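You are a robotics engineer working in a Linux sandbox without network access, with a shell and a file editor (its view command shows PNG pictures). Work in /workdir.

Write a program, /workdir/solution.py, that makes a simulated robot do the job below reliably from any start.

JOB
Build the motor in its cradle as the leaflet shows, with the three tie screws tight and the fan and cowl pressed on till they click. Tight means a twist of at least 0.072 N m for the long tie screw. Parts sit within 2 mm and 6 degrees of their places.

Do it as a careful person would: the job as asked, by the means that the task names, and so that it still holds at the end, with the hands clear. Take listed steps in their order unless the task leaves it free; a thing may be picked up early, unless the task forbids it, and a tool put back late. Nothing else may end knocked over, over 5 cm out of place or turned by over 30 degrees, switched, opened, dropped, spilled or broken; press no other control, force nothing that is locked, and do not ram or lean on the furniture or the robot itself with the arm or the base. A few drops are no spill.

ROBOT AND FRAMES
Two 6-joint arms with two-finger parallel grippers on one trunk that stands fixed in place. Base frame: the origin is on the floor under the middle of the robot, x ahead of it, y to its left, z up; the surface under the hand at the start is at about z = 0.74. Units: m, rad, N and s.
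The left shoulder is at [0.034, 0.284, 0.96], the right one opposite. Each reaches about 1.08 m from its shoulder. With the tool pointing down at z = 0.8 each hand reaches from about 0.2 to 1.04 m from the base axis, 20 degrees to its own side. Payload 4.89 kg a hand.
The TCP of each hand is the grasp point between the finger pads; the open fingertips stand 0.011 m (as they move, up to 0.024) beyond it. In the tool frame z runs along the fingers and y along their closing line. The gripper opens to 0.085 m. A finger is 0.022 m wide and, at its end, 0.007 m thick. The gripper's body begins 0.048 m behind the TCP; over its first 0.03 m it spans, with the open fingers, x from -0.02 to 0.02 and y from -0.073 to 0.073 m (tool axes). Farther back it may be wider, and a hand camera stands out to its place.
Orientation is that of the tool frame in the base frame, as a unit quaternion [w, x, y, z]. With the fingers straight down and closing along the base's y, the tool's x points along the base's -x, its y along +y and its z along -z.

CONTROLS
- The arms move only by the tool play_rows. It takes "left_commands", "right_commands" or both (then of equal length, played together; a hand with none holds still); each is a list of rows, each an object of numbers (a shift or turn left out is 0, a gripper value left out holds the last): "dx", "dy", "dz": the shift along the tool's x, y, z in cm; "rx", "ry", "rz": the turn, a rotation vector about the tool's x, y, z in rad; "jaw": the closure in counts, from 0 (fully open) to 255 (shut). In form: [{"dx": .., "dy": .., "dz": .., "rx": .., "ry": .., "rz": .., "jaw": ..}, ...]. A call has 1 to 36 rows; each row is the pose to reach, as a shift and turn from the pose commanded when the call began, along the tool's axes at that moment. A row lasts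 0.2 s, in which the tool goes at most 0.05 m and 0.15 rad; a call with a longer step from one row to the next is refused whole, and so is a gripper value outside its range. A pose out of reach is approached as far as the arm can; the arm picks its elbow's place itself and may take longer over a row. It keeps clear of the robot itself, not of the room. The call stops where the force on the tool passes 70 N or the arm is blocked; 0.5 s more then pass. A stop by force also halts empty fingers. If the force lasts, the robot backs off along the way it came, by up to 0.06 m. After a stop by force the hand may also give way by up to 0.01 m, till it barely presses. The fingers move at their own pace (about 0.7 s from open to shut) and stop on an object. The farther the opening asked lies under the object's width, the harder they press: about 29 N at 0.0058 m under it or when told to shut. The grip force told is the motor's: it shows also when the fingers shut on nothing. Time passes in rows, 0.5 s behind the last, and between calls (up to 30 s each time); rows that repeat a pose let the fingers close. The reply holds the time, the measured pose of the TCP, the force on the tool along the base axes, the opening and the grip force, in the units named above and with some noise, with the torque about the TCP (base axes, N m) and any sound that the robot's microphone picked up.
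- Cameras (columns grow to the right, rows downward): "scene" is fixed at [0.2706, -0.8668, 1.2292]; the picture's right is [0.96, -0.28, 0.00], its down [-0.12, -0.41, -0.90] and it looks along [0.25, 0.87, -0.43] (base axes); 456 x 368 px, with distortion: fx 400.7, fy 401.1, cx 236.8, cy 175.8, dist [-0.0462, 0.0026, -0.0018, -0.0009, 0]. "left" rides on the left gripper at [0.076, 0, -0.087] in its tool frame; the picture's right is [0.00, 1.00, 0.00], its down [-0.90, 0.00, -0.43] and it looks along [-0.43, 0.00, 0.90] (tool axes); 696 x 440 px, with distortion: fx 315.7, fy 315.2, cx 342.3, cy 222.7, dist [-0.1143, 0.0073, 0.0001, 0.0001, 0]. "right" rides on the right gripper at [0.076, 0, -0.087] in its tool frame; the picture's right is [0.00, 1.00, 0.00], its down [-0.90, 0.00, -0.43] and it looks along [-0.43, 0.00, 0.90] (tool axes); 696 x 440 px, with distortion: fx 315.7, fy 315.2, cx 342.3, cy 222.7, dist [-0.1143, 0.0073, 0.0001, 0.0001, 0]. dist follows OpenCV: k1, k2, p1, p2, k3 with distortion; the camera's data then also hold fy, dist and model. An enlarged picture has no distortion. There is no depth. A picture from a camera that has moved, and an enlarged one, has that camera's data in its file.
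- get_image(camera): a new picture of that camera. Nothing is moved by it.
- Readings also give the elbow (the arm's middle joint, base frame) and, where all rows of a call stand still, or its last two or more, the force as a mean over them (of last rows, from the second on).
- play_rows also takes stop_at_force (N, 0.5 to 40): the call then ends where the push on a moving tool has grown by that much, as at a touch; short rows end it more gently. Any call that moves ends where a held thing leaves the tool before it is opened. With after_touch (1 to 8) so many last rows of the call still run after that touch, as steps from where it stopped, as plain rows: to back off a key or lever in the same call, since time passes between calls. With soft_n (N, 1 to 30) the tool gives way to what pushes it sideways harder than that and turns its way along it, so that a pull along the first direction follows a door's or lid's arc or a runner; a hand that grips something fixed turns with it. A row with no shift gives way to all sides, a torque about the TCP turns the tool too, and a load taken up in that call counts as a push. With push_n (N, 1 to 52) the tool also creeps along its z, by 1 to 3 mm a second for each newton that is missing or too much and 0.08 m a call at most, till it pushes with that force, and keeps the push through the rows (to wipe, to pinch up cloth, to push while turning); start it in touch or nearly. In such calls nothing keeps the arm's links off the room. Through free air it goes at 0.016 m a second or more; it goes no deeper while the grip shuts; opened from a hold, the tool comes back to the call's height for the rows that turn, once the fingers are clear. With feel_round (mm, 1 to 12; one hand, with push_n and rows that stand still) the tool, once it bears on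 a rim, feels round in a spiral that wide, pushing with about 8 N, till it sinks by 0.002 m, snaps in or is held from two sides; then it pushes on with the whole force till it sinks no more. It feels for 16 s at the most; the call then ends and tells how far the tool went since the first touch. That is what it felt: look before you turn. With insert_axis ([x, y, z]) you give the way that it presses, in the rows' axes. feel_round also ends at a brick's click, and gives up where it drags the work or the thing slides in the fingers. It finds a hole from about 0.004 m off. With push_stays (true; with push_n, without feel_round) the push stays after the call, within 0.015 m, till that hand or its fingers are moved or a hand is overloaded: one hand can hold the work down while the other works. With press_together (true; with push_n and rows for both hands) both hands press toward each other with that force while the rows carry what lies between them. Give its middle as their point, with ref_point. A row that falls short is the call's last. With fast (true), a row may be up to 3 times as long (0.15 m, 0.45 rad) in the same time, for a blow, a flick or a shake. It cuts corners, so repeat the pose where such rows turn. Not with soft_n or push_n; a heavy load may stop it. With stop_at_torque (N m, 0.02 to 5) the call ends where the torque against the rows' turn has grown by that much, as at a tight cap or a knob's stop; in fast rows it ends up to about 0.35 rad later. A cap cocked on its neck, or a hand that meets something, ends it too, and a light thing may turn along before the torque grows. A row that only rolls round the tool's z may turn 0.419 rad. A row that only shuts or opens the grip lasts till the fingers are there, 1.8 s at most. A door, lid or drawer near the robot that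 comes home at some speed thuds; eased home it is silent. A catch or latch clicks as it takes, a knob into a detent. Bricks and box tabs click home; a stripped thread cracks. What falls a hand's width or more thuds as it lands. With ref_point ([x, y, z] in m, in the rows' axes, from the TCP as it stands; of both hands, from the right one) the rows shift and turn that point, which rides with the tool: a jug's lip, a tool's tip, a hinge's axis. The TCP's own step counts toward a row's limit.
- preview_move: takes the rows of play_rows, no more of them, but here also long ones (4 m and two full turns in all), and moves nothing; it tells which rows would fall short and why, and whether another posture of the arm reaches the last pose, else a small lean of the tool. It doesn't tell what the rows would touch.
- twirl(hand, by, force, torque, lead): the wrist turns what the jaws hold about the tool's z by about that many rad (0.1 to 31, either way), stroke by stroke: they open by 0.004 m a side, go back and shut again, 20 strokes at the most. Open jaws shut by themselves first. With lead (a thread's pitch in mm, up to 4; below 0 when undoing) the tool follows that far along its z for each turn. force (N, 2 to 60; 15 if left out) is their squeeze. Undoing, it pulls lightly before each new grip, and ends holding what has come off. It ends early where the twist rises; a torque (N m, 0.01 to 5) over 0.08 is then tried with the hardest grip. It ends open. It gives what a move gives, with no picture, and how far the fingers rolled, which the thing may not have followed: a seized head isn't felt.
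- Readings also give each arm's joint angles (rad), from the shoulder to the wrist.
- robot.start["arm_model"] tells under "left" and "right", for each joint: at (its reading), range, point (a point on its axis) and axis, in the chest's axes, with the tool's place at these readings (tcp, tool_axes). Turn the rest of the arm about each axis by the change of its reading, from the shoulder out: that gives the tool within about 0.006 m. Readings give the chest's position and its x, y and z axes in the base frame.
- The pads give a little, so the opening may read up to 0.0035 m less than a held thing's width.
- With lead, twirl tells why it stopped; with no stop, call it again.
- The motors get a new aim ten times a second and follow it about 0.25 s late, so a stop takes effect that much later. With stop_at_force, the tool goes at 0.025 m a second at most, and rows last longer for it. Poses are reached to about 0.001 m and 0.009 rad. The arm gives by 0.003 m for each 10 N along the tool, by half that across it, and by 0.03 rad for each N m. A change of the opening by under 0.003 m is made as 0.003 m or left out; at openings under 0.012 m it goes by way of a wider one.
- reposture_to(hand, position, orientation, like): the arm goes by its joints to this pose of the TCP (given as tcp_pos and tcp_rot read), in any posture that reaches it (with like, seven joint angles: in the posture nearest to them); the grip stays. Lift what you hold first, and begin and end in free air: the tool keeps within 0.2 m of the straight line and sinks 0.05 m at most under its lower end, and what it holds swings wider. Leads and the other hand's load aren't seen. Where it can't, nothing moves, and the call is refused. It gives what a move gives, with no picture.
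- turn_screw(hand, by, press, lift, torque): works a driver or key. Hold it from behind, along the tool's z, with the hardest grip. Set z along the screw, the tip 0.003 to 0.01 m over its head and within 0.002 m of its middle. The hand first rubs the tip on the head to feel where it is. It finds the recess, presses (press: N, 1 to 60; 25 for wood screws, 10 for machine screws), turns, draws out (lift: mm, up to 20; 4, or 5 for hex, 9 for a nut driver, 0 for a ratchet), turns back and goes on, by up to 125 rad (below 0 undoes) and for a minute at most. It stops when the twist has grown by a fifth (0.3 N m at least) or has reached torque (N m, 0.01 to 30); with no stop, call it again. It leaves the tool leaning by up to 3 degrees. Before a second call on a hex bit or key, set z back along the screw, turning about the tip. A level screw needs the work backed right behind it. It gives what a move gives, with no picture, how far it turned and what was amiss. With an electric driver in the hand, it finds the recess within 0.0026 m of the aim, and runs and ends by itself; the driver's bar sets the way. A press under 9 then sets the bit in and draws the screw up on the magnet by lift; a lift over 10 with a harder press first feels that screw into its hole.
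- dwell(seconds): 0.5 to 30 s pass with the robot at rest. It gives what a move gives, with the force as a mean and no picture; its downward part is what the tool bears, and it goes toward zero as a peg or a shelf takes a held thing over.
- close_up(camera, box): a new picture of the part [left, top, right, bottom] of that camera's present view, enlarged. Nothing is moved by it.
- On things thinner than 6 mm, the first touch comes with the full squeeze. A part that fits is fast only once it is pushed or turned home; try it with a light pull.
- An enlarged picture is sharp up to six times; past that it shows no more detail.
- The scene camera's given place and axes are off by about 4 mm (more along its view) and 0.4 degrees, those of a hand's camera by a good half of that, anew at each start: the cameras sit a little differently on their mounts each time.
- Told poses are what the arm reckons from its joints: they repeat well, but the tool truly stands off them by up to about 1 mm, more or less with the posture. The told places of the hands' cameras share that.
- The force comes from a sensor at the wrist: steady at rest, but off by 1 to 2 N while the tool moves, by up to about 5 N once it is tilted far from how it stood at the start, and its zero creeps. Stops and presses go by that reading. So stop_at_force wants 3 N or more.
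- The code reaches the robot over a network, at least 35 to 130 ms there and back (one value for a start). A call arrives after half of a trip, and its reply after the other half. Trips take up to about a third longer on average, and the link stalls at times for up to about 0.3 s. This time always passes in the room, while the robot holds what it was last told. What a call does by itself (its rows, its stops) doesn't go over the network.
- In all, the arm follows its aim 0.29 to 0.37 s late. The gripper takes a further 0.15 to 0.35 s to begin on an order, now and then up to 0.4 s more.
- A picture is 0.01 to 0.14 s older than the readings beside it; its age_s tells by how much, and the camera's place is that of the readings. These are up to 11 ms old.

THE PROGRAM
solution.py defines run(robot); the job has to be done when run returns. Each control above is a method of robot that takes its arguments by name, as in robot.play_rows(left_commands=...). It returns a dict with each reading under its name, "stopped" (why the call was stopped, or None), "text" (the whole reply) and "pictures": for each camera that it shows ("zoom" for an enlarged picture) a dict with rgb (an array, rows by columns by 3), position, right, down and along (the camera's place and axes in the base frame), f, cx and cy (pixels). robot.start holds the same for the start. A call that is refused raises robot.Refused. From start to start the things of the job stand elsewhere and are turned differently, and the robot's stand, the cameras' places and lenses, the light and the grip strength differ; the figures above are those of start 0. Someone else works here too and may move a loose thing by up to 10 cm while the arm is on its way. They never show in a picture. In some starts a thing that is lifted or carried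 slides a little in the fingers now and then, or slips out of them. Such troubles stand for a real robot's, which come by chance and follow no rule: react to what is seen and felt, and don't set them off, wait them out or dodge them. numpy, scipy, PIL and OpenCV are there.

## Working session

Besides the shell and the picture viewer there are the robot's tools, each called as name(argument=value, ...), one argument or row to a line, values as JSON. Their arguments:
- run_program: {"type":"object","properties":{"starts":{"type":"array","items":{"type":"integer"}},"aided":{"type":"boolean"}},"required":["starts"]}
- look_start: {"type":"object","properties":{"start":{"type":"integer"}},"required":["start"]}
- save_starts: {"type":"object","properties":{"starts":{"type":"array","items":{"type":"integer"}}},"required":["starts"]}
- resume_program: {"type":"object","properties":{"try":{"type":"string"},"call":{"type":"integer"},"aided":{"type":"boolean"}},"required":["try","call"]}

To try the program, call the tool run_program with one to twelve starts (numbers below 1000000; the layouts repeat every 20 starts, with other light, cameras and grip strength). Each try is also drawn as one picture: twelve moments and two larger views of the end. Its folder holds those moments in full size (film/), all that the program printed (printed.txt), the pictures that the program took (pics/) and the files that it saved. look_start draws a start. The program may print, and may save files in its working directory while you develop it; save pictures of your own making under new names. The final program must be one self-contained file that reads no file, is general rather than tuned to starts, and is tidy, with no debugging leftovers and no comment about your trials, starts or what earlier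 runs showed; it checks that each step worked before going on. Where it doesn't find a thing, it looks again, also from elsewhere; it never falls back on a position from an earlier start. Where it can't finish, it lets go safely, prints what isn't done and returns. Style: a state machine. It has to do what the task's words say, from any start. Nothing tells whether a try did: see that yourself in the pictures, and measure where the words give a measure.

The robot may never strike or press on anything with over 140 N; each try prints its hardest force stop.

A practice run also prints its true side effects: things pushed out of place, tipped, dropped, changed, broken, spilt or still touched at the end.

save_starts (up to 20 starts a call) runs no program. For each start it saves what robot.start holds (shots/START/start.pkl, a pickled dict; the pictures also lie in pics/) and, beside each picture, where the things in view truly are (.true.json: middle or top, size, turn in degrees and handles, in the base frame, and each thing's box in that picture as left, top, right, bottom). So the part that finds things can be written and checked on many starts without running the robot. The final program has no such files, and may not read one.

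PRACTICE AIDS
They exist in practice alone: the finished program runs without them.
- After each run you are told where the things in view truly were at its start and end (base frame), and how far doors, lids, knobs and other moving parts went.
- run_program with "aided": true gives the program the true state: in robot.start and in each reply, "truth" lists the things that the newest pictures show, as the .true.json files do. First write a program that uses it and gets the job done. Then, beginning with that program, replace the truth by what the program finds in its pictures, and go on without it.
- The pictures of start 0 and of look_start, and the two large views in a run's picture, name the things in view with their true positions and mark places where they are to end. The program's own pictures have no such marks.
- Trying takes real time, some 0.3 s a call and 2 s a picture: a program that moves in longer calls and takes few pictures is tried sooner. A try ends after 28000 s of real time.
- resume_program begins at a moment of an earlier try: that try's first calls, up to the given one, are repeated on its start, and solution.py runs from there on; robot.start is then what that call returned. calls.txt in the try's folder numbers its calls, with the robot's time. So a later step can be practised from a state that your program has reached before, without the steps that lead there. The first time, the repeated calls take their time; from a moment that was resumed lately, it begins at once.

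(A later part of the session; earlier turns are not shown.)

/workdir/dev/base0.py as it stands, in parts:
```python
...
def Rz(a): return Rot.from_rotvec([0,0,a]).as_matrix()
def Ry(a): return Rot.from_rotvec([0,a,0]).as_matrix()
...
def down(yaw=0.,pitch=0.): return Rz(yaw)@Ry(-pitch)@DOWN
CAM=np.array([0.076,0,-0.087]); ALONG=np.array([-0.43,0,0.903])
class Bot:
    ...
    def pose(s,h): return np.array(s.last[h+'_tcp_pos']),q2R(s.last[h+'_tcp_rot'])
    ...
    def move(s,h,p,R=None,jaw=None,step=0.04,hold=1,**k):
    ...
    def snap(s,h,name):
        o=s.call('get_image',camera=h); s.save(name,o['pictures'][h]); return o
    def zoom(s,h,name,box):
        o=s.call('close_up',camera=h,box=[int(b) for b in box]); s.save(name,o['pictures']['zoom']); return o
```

```bash
cd /workdir; ls runs/002_start0 runs/002_start0/pics; cat runs/002_start0/calls.txt; ls -la runs/002_start0/ | head -20
```

```text
runs/002_start0:
calls.txt
film
film.png
leaf.pkl
leaf.png
leaf_0.pkl
leaf_0.png
leaf_1.pkl
leaf_1.png
leaf_2.pkl
leaf_2.png
leaf_3.pkl
leaf_3.png
leaf_4.pkl
leaf_4.png
leaf_5.pkl
leaf_5.png
leaf_6.pkl
leaf_6.png
leaf_7.pkl
leaf_7.png
leaf_8.pkl
leaf_8.png
pics
printed.txt
solution.py

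runs/002_start0/pics:
000_left.json
000_left.png
000_right.json
000_right.png
000_scene.json
000_scene.png
003_left.json
003_left.png
004_zoom.json
004_zoom.png
005_zoom.json
005_zoom.png
006_zoom.json
006_zoom.png
007_zoom.json
007_zoom.png
008_zoom.json
008_zoom.png
009_zoom.json
009_zoom.png
010_zoom.json
010_zoom.png
011_zoom.json
011_zoom.png
012_zoom.json
012_zoom.png
1 1.7 s play_rows
2 3.8 s play_rows
3 3.9 s get_image
4 4.0 s close_up
5 4.1 s close_up
6 4.3 s close_up
7 4.4 s close_up
8 4.5 s close_up
9 4.6 s close_up
10 4.8 s close_up
11 4.9 s close_up
12 5.0 s close_up
total 14636
drwxr-xr-x 4 agent agent   4096 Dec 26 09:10 .
drwxr-xr-x 3 agent agent   4096 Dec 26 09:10 ..
-rw-r--r-- 1 agent agent    210 Jan  1  1970 calls.txt
drwxr-xr-x 2 agent agent   4096 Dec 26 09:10 film
-rw-r--r-- 1 agent agent 863687 Jan  1  1970 film.png
-rw-r--r-- 1 agent agent 919348 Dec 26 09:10 leaf.pkl
-rw-r--r-- 1 agent agent 498652 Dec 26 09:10 leaf.png
-rw-r--r-- 1 agent agent 921328 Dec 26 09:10 leaf_0.pkl
-rw-r--r-- 1 agent agent 439374 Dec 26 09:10 leaf_0.png
-rw-r--r-- 1 agent agent 921328 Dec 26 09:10 leaf_1.pkl
-rw-r--r-- 1 agent agent 438990 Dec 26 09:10 leaf_1.png
-rw-r--r-- 1 agent agent 921328 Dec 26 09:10 leaf_2.pkl
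-rw-r--r-- 1 agent agent 456441 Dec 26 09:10 leaf_2.png
-rw-r--r-- 1 agent agent 921328 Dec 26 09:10 leaf_3.pkl
-rw-r--r-- 1 agent agent 524221 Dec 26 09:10 leaf_3.png
-rw-r--r-- 1 agent agent 921328 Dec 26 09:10 leaf_4.pkl
-rw-r--r-- 1 agent agent 519881 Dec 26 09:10 leaf_4.png
-rw-r--r-- 1 agent agent 921328 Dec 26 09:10 leaf_5.pkl
-rw-r--r-- 1 agent agent 494821 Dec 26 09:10 leaf_5.png
```

View /workdir/runs/002_start0/leaf.png

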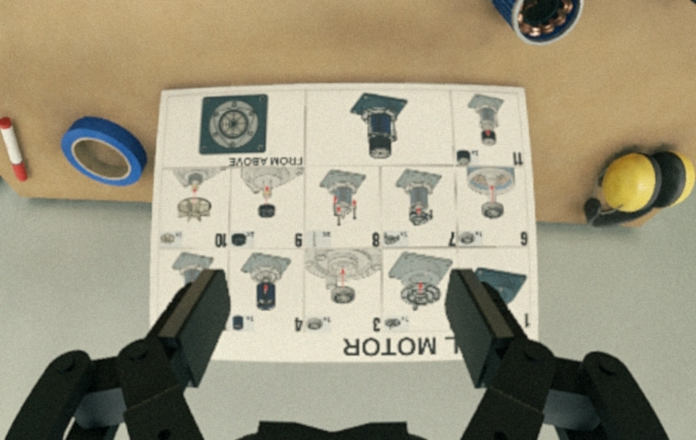

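```bash
cd /workdir; cat >> dev/base0.py <<'EOF'
def proj(pic,P):
    P=np.atleast_2d(P)-pic['position']
    z=P@pic['along']; x=P@pic['right']/z; y=P@pic['down']/z
    if 'dist' in pic:
        k1,k2,p1,p2,k3=pic['dist']; r2=x*x+y*y; g=1+k1*r2+k2*r2*r2+k3*r2**3
        x,y=x*g+2*p1*x*y+p2*(r2+2*x*x),y*g+p1*(r2+2*y*y)+2*p2*x*y
    return np.stack([x*pic['f']+pic['cx'],y*pic.get('fy',pic['f'])+pic['cy']],-1)
def rays(pic,uv):
    uv=np.atleast_2d(np.array(uv,float))
    x=(uv[:,0]-pic['cx'])/pic['f']; y=(uv[:,1]-pic['cy'])/pic.get('fy',pic['f'])
    if 'dist' in pic:
        p=cv2.undistortPointsIter(np.stack([x,y],-1)[:,None],np.eye(3),np.array(pic['dist'],float),None,None,(3,30,1e-10))[:,0]; x,y=p[:,0],p[:,1]
    return x[:,None]*pic['right']+y[:,None]*pic['down']+pic['along']
def onz(pic,uv,z):
    d=rays(pic,uv); return pic['position']+d*((z-pic['position'][2])/d[:,2])[:,None]
EOF
cat dev/base0.py > solution.py; cat >> solution.py <<'EOF'
def look(b,h,name,target,dist,R,half,up=0.45):
    # target along the ray 'up' rad above the optical axis
    d=Ry(0)@np.array([-np.sin(0.4444-up),0,np.cos(0.4444-up)])
    p=np.array(target)-R@(d*dist)-R@CAM
    b.move(h,p,R)
    o=b.snap(h,name); pic=o['pictures'][h]
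    u,v=proj(pic,target)[0]; w=half/dist*pic['f']
    return pic,u,v,w
def run(robot):
    b=Bot(robot)
    b.move('left',[0.5,0.17,1.06],down())
    R=down(np.radians(5),np.radians(55))
    c=np.array([0.765,0.0,0.88]); ey=Rz(np.radians(5))@[0,1,0]; eu=Rz(np.radians(5))@np.array([0.5,0,0.866])
    for i,(a,u) in enumerate([(0.11,0.05),(-0.1,0.05),(-0.1,-0.035),(0.11,-0.035),(0.11,-0.1),(-0.1,-0.1)]):
        R=down(np.radians(5),np.radians(50 if u>-0.09 else 40))
        t=c+a*ey+u*eu
        pic,u_,v_,w=look(b,'left','l%d'%i,t,0.27,R,0.05,up=0.3)
        for j,da in enumerate([0.055,-0.055]):
            uu,vv=proj(pic,t+da*ey)[0]
            b.zoom('left','l%d_%d'%(i,j),[uu-95,max(0,vv-60),uu+95,vv+60])
EOF
```

```text
(no output)
```

run_program(
  starts=[0],
  aided=true,
)

```text
start 0: the program ran to its end; ended at 15 s after 25 calls; force stops 0; side effects: none; picture: runs/003_start0/film.png
truly, at the start (base frame, m): round motor flange middle [0.356, 0.097, 0.752], turned -95.0 degrees; small sealed bearing middle [0.336, 0.321, 0.744], turned -122.0 degrees; small sealed bearing middle [0.413, 0.394, 0.744], turned -104.0 degrees; finned motor stator middle [0.567, 0.148, 0.773], turned -80.0 degrees; motor rotor middle [0.495, 0.315, 0.81], turned -90.0 degrees; motor end shield middle [0.358, -0.033, 0.759], turned -105.0 degrees; rubber shaft seal middle [0.423, -0.266, 0.744], turned -88.0 degrees; long tie screw middle [0.525, -0.127, 0.776], turned -90.0 degrees; long tie screw middle [0.525, -0.165, 0.776], turned -90.0 degrees; long tie screw middle [0.525, -0.203, 0.776], turned -90.0 degrees; cooling fan middle [0.38, -0.164, 0.746], turned -120.0 degrees; fan cowl middle [0.363, -0.362, 0.76], turned -114.0 degrees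; cross screwdriver middle [0.518, -0.295, 0.845], turned 102.0 degrees; masking tape middle [0.805, -0.335, 0.752], turned -84.0 degrees; marker pen middle [0.805, -0.505, 0.749], turned -25.0 degrees; leaflet middle [0.784, 0.003, 0.873], turned -85.0 degrees
truly, at the end (base frame, m): round motor flange middle [0.356, 0.097, 0.752], turned -95.0 degrees; small sealed bearing middle [0.336, 0.321, 0.744], turned -122.0 degrees; small sealed bearing middle [0.413, 0.394, 0.744], turned -104.0 degrees; finned motor stator middle [0.567, 0.148, 0.773], turned -80.0 degrees; motor rotor middle [0.495, 0.315, 0.81], turned -90.0 degrees; motor end shield middle [0.358, -0.033, 0.759], turned -105.0 degrees; rubber shaft seal middle [0.423, -0.266, 0.744], turned -88.0 degrees; long tie screw middle [0.525, -0.127, 0.776], turned -90.0 degrees; long tie screw middle [0.525, -0.165, 0.776], turned -90.0 degrees; long tie screw middle [0.525, -0.203, 0.776], turned -90.0 degrees; cooling fan middle [0.38, -0.164, 0.746], turned -120.0 degrees; fan cowl middle [0.363, -0.362, 0.76], turned -114.0 degrees; leaflet middle [0.784, 0.003, 0.873], turned -85.0 degrees; cross screwdriver middle [0.518, -0.295, 0.845], turned 102.0 degrees; masking tape middle [0.805, -0.335, 0.752], turned -84.0 degrees; marker pen middle [0.805, -0.505, 0.749], turned -25.0 degrees
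```

```bash
cd /workdir; cat > dev/mont.py <<'EOF'
import sys,cv2,numpy as np
def mont(out,files,cols,rot=False,scale=1.0,label=True):
    ims=[]
    for f in files:
        im=cv2.imread(f) if isinstance(f,str) else f
        if rot: im=im[::-1,::-1].copy()
        if scale!=1: im=cv2.resize(im,None,fx=scale,fy=scale,interpolation=cv2.INTER_AREA if scale<1 else cv2.INTER_CUBIC)
        if label and isinstance(f,str): cv2.putText(im,f.split('/')[-1][:-4],(3,14),0,0.5,(0,0,255),1)
        ims.append(im)
    H=max(i.shape[0] for i in ims);W=max(i.shape[1] for i in ims)
    rows=(len(ims)+cols-1)//cols
    M=np.zeros((rows*H,cols*W,3),np.uint8)
    for k,i in enumerate(ims): M[k//cols*H:k//cols*H+i.shape[0],k%cols*W:k%cols*W+i.shape[1]]=i
    cv2.imwrite(out,M)
if __name__=='__main__':
    a=sys.argv[1:]; rot='-r' in a; a=[x for x in a if x!='-r']
    mont(a[0],a[3:],int(a[1]),rot,float(a[2]))
EOF
cd runs/003_start0; python3 ../../dev/mont.py ../../v/a.png 2 1 -r l0_0.png l0_1.png l1_0.png l1_1.png l3_0.png l3_1.png;python3 ../../dev/mont.py ../../v/b.png 2 1 -r l2_0.png l2_1.png l4_0.png l4_1.png l5_0.png l5_1.png
```

```text
(no output)
```

View /workdir/v/a.png

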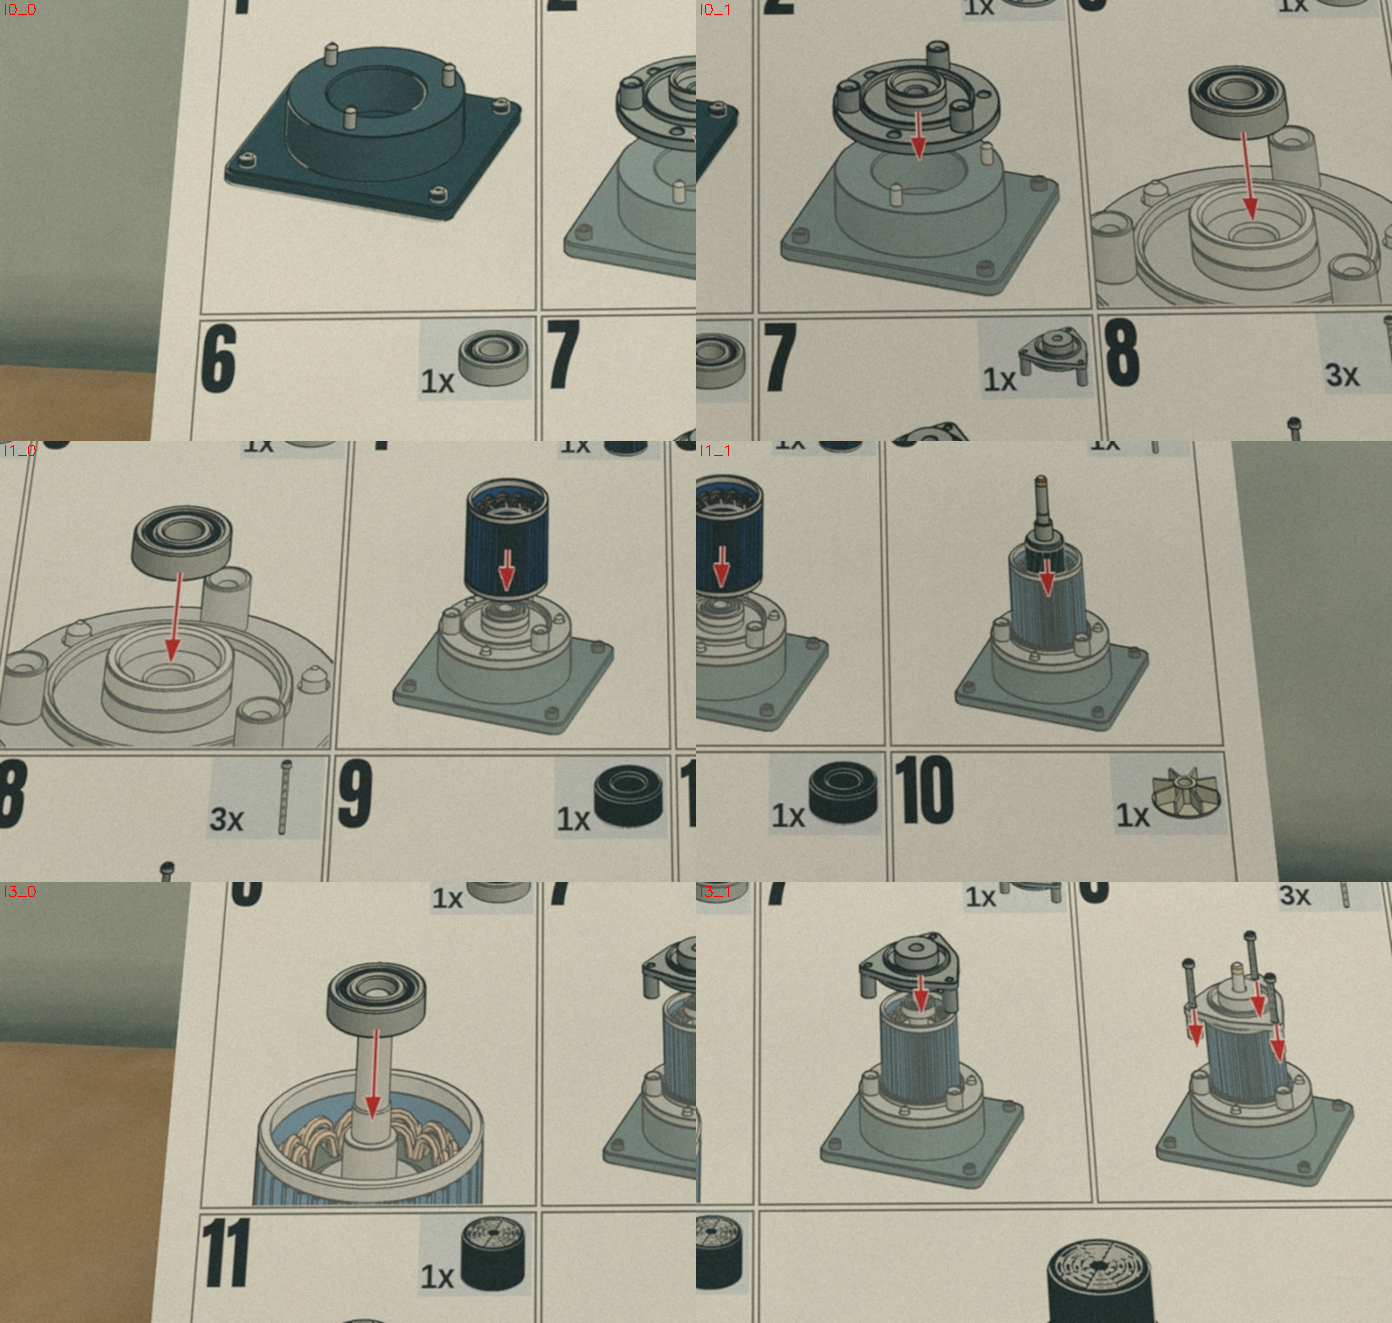

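View /workdir/v/b.png

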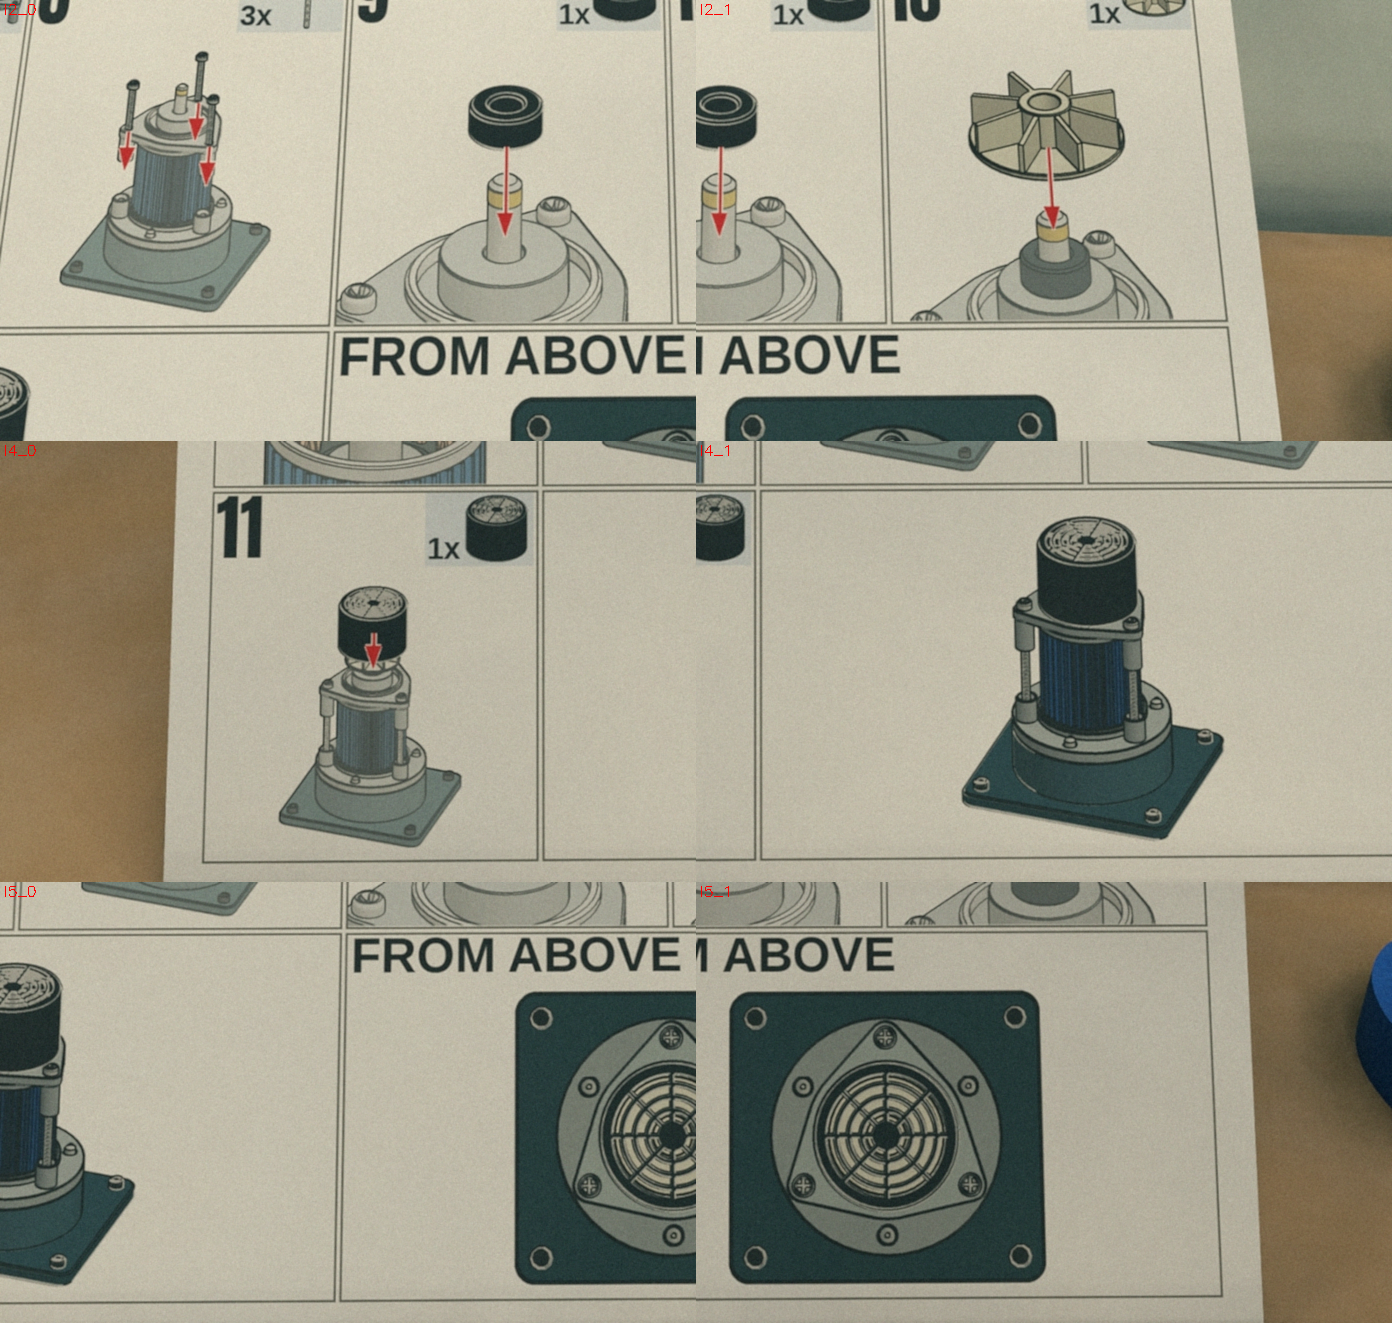

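```bash
cd /workdir; cat dev/base0.py > solution.py; cat >> solution.py <<'EOF'
def look(b,h,name,target,dist,elev,yaw,half,up=0.2):
    # elev: angle of the ray below the horizontal
    pitch=(np.pi/2-np.radians(elev))-(0.4444-up)
    R=down(np.radians(yaw),pitch)
    d=np.array([-np.sin(0.4444-up),0,np.cos(0.4444-up)])
    p=np.array(target)-R@(d*dist)-R@CAM
    print(name,p.round(3))
    b.move(h,p,R,hold=2)
    pos,Rm=b.pose(h)
    c=Rm.T@(np.array(target)-pos)-CAM
    x=c[1]; y=c@[-0.903,0,-0.43]; z=c@ALONG
    u=342+315.7*x/z; v=222+315*y/z; w=half/z*315
    b.zoom(h,name,[u-w*1.58,max(0,v-w),u+w*1.58,v+w])
def run(robot):
    b=Bot(robot)
    b.move('left',[0.5,0.2,1.06],down())
    b.move('right',[0.5,-0.42,1.08],down())
    L=[('cradle',[0.445,0.035,0.765],0.075),('flange',[0.356,0.097,0.752],0.055),('bearing',[0.336,0.321,0.744],0.03),('stator',[0.567,0.148,0.79],0.05),('rotor',[0.495,0.315,0.81],0.08)]
    for n,t,half in L:
        look(b,'left',n+'_top',t,0.24,90,0,half,0.25)
    for n,t,half in L:
        look(b,'left',n+'_obl',t,0.26,45,-20 if n!='rotor' else -60,half,0.25)
    b.move('left',[0.45,0.4,1.06],down())
    L=[('shield',[0.358,-0.033,0.759],0.05),('seal',[0.423,-0.266,0.744],0.03),('fan',[0.38,-0.164,0.746],0.035),('cowl',[0.363,-0.362,0.76],0.045),('screws',[0.525,-0.165,0.79],0.05),('driver',[0.518,-0.295,0.87],0.11)]
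    for n,t,half in L:
        look(b,'right',n+'_top',t,0.24 if n not in('screws','driver') else 0.3,90,0,half,0.25)
    for n,t,half in L:
        look(b,'right',n+'_obl',t,0.26 if n!='driver' else 0.32,45,20,half,0.25)
EOF
```

```text
(no output)
```

run_program(
  starts=[0],
)

```text
start 0: the program crashed; ended at 21 s after 18 calls; force stops 0; side effects: none; picture: runs/004_start0/film.png
truly, at the start (base frame, m): round motor flange middle [0.356, 0.097, 0.752], turned -95.0 degrees; small sealed bearing middle [0.336, 0.321, 0.744], turned -122.0 degrees; small sealed bearing middle [0.413, 0.394, 0.744], turned -104.0 degrees; finned motor stator middle [0.567, 0.148, 0.773], turned -80.0 degrees; motor rotor middle [0.495, 0.315, 0.81], turned -90.0 degrees; motor end shield middle [0.358, -0.033, 0.759], turned -105.0 degrees; rubber shaft seal middle [0.423, -0.266, 0.744], turned -88.0 degrees; long tie screw middle [0.525, -0.127, 0.776], turned -90.0 degrees; long tie screw middle [0.525, -0.165, 0.776], turned -90.0 degrees; long tie screw middle [0.525, -0.203, 0.776], turned -90.0 degrees; cooling fan middle [0.38, -0.164, 0.746], turned -120.0 degrees; fan cowl middle [0.363, -0.362, 0.76], turned -114.0 degrees; cross screwdriver middle [0.518, -0.295, 0.845], turned 102.0 degrees; masking tape middle [0.805, -0.335, 0.752], turned -84.0 degrees; marker pen middle [0.805, -0.505, 0.749], turned -25.0 degrees; leaflet middle [0.784, 0.003, 0.873], turned -85.0 degrees
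truly, at the end (base frame, m): round motor flange middle [0.356, 0.097, 0.752], turned -95.0 degrees; small sealed bearing middle [0.336, 0.321, 0.744], turned -122.0 degrees; small sealed bearing middle [0.413, 0.394, 0.744], turned -104.0 degrees; finned motor stator middle [0.567, 0.148, 0.773], turned -80.0 degrees; motor rotor middle [0.495, 0.315, 0.81], turned -90.0 degrees; motor end shield middle [0.358, -0.033, 0.759], turned -105.0 degrees; rubber shaft seal middle [0.423, -0.266, 0.744], turned -88.0 degrees; long tie screw middle [0.525, -0.127, 0.776], turned -90.0 degrees; long tie screw middle [0.525, -0.165, 0.776], turned -90.0 degrees; long tie screw middle [0.525, -0.203, 0.776], turned -90.0 degrees; cooling fan middle [0.38, -0.164, 0.746], turned -120.0 degrees; fan cowl middle [0.363, -0.362, 0.76], turned -114.0 degrees; cross screwdriver middle [0.518, -0.295, 0.845], turned 102.0 degrees
cradle_top [0.503 0.035 0.905]
flange_top [0.414 0.097 0.892]
bearing_top [0.394 0.321 0.884]
stator_top [0.625 0.148 0.93 ]
rotor_top [0.553 0.315 0.95 ]
cradle_obl [0.377 0.06  0.919]
flange_obl [0.288 0.122 0.906]
bearing_obl [0.268 0.346 0.898]
Traceback (most recent call last):
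  File "solution.py", line 79, in run
    look(b,'left',n+'_obl',t,0.26,45,-20 if n!='rotor' else -60,half,0.25)
    ~~~~^^^^^^^^^^^^^^^^^^^^^^^^^^^^^^^^^^^^^^^^^^^^^^^^^^^^^^^^^^^^^^^^^^
  File "solution.py", line 70, in look
    b.zoom(h,name,[u-w*1.58,max(0,v-w),u+w*1.58,v+w])
    ~~~~~~^^^^^^^^^^^^^^^^^^^^^^^^^^^^^^^^^^^^^^^^^^^
  File "solution.py", line 42, in zoom
    o=s.call('close_up',camera=h,box=[int(b) for b in box]); s.save(name,o['pictures']['zoom']); return o
  File "solution.py", line 16, in call
    o=getattr(s.r,name)(**k)
Refused: 734 is not a number from 0 to 696
```

```bash
cd /workdir; sed -i "s/    b.zoom(h,name,\[u-w\*1.58,max(0,v-w),u+w\*1.58,v+w\])/    print('  err',(pos-p).round(4),b.last[h+'_joint angles']); u=np.clip(u,w*1.58,696-w*1.58); v=np.clip(v,w,440-w); b.zoom(h,name,[u-w*1.58,max(0,v-w),u+w*1.58,v+w])/; s/('bearing',\[0.336,0.321,0.744\]/('bearing',[0.413,0.394,0.744]/; s/-20 if n!='rotor' else -60/{'rotor':40,'bearing':60}.get(n,-20)/; s/0.32,45,20,half/0.32,45,{'cowl':-60,'seal':-30}.get(n,20),half/" solution.py; tail -22 solution.py | head -5
```

```text
    print(name,p.round(3))
    b.move(h,p,R,hold=2)
    pos,Rm=b.pose(h)
    c=Rm.T@(np.array(target)-pos)-CAM
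    x=c[1]; y=c@[-0.903,0,-0.43]; z=c@ALONG
```

run_program(
  starts=[0],
  aided=true,
)

```text
start 0: the program ran to its end; ended at 63 s after 47 calls; force stops 1, the hardest at 75 N; side effects: none; picture: runs/005_start0/film.png
truly, at the start (base frame, m): round motor flange middle [0.356, 0.097, 0.752], turned -95.0 degrees; small sealed bearing middle [0.336, 0.321, 0.744], turned -122.0 degrees; small sealed bearing middle [0.413, 0.394, 0.744], turned -104.0 degrees; finned motor stator middle [0.567, 0.148, 0.773], turned -80.0 degrees; motor rotor middle [0.495, 0.315, 0.81], turned -90.0 degrees; motor end shield middle [0.358, -0.033, 0.759], turned -105.0 degrees; rubber shaft seal middle [0.423, -0.266, 0.744], turned -88.0 degrees; long tie screw middle [0.525, -0.127, 0.776], turned -90.0 degrees; long tie screw middle [0.525, -0.165, 0.776], turned -90.0 degrees; long tie screw middle [0.525, -0.203, 0.776], turned -90.0 degrees; cooling fan middle [0.38, -0.164, 0.746], turned -120.0 degrees; fan cowl middle [0.363, -0.362, 0.76], turned -114.0 degrees; cross screwdriver middle [0.518, -0.295, 0.845], turned 102.0 degrees; masking tape middle [0.805, -0.335, 0.752], turned -84.0 degrees; marker pen middle [0.805, -0.505, 0.749], turned -25.0 degrees; leaflet middle [0.784, 0.003, 0.873], turned -85.0 degrees
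truly, at the end (base frame, m): round motor flange middle [0.356, 0.097, 0.752], turned -95.0 degrees; small sealed bearing middle [0.336, 0.321, 0.744], turned -122.0 degrees; small sealed bearing middle [0.413, 0.394, 0.744], turned -104.0 degrees; finned motor stator middle [0.567, 0.148, 0.773], turned -80.0 degrees; motor rotor middle [0.495, 0.315, 0.81], turned -90.0 degrees; motor end shield middle [0.358, -0.033, 0.759], turned -105.0 degrees; rubber shaft seal middle [0.423, -0.266, 0.744], turned -88.0 degrees; long tie screw middle [0.525, -0.127, 0.776], turned -90.0 degrees; long tie screw middle [0.525, -0.165, 0.776], turned -90.0 degrees; long tie screw middle [0.525, -0.203, 0.776], turned -90.0 degrees; cooling fan middle [0.38, -0.164, 0.746], turned -120.0 degrees; fan cowl middle [0.363, -0.362, 0.76], turned -114.0 degrees; cross screwdriver middle [0.519, -0.294, 0.845], turned 105.0 degrees; ear defenders middle [0.805, 0.475, 0.781], turned -75.0 degrees
0.414 0.097 0.892]
  err [-0.0003  0.0001  0.0001] [0.417, 0.19, 0.0, 2.007, 2.021, 1.497, 0.408]
bearing_top [0.471 0.394 0.884]
  err [-0.0017  0.0001 -0.0001] [-0.243, 0.072, 0.0, 2.169, 2.054, 1.613, -0.234]
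stator_top [0.625 0.148 0.93 ]
  err [-0.0007 -0.0006 -0.0012] [0.218, 0.478, 0.0, 1.491, 1.78, 1.531, 0.213]
rotor_top [0.553 0.315 0.95 ]
  err [0.0004 0.0007 0.0002] [-0.054, 0.197, 0.0, 1.822, 1.82, 1.583, -0.056]
cradle_obl [0.377 0.06  0.919]
  err [ 0.0003 -0.0004 -0.0004] [0.651, 0.068, 0.0, 2.449, 3.084, 1.735, 0.257]
flange_obl [0.288 0.122 0.906]
  err [0.0005 0.0003 0.    ] [0.677, -0.147, 0.0, 2.709, 3.133, 1.758, 0.274]
bearing_obl [0.377 0.331 0.898]
  err [ 0.0005 -0.0007  0.    ] [0.262, -0.134, 0.0, 2.571, 2.604, 2.138, 1.257]
stator_obl [0.499 0.173 0.944]
  err [-0.0005 -0.0003  0.0003] [0.206, 0.012, 0.0, 2.414, 3.019, 1.494, -0.124]
rotor_obl [0.44  0.269 0.964]
  err [0.0002 0.     0.0004] [0.333, -0.14, 0.0, 2.393, 2.583, 2.068, 0.949]
shield_top [ 0.416 -0.033  0.899]
  err [0.0002 0.0003 0.    ] [0.522, 0.274, 0.0, 1.88, 1.99, 1.473, 0.515]
seal_top [ 0.481 -0.266  0.884]
  err [-0.0024  0.0002  0.0003] [0.045, 0.145, 0.0, 2.086, 2.046, 1.567, 0.049]
fan_top [ 0.438 -0.164  0.886]
  err [ 0.0027 -0.0003  0.0013] [0.264, 0.164, 0.0, 2.053, 2.023, 1.515, 0.262]
cowl_top [ 0.421 -0.362  0.9  ]
  err [0.     0.     0.0002] [-0.188, -0.063, 0.0, 2.25, 1.99, 1.609, -0.19]
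screws_top [ 0.583 -0.165  0.99 ]
STOP stopped in row 6 (right hand): the force on the tool passed its limit at 75 N (the readings are from after the stop); the commanded pose is now the measured one
  err [-0.0819 -0.0848 -0.0431] [0.077, 0.147, 0.0, 1.885, 1.792, 1.562, 0.136]
driver_top [ 0.576 -0.295  1.07 ]
  err [-0.0008 -0.0009  0.0003] [-0.017, 0.169, 0.0, 1.534, 1.513, 1.574, -0.035]
shield_obl [ 0.29  -0.058  0.913]
  err [-0.0008 -0.0002  0.0004] [0.84, -0.016, 0.0, 2.548, 3.068, 1.836, 0.415]
seal_obl [ 0.36  -0.23   0.898]
  err [ 0.0002  0.0007 -0.0006] [0.513, -0.091, 0.0, 2.604, 2.845, 2.07, 0.956]
fan_obl [ 0.312 -0.189  0.9  ]
  err [ 0.0147 -0.0128 -0.0006] [0.428, -0.222, 0.0, 2.78, 3.122, 1.763, 0.283]
cowl_obl [ 0.327 -0.299  0.914]
  err [-0.0002  0.     -0.0005] [0.426, -0.267, 0.0, 2.567, 2.363, 2.157, 1.456]
screws_obl [ 0.457 -0.19   0.944]
  err [-0.0001  0.0001  0.0008] [0.169, -0.11, 0.0, 2.525, 3.004, 1.463, -0.147]
driver_obl [ 0.41  -0.334  1.066]
  err [-0.0003  0.001   0.0001] [-0.45, -0.773, 0.0, 2.443, 2.105, 1.162, -0.709]
```

```bash
cd /workdir/runs/005_start0; python3 ../../dev/mont.py ../../v/a.png 2 1 -r cradle_top.png cradle_obl.png flange_top.png flange_obl.png bearing_top.png bearing_obl.png; python3 ../../dev/mont.py ../../v/b.png 2 1 -r stator_top.png stator_obl.png rotor_top.png rotor_obl.png shield_top.png shield_obl.png;  python3 ../../dev/mont.py ../../v/c.png 2 1 -r seal_top.png seal_obl.png fan_top.png fan_obl.png cowl_top.png cowl_obl.png screws_obl.png driver_obl.png
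```

```text
(no output)
```

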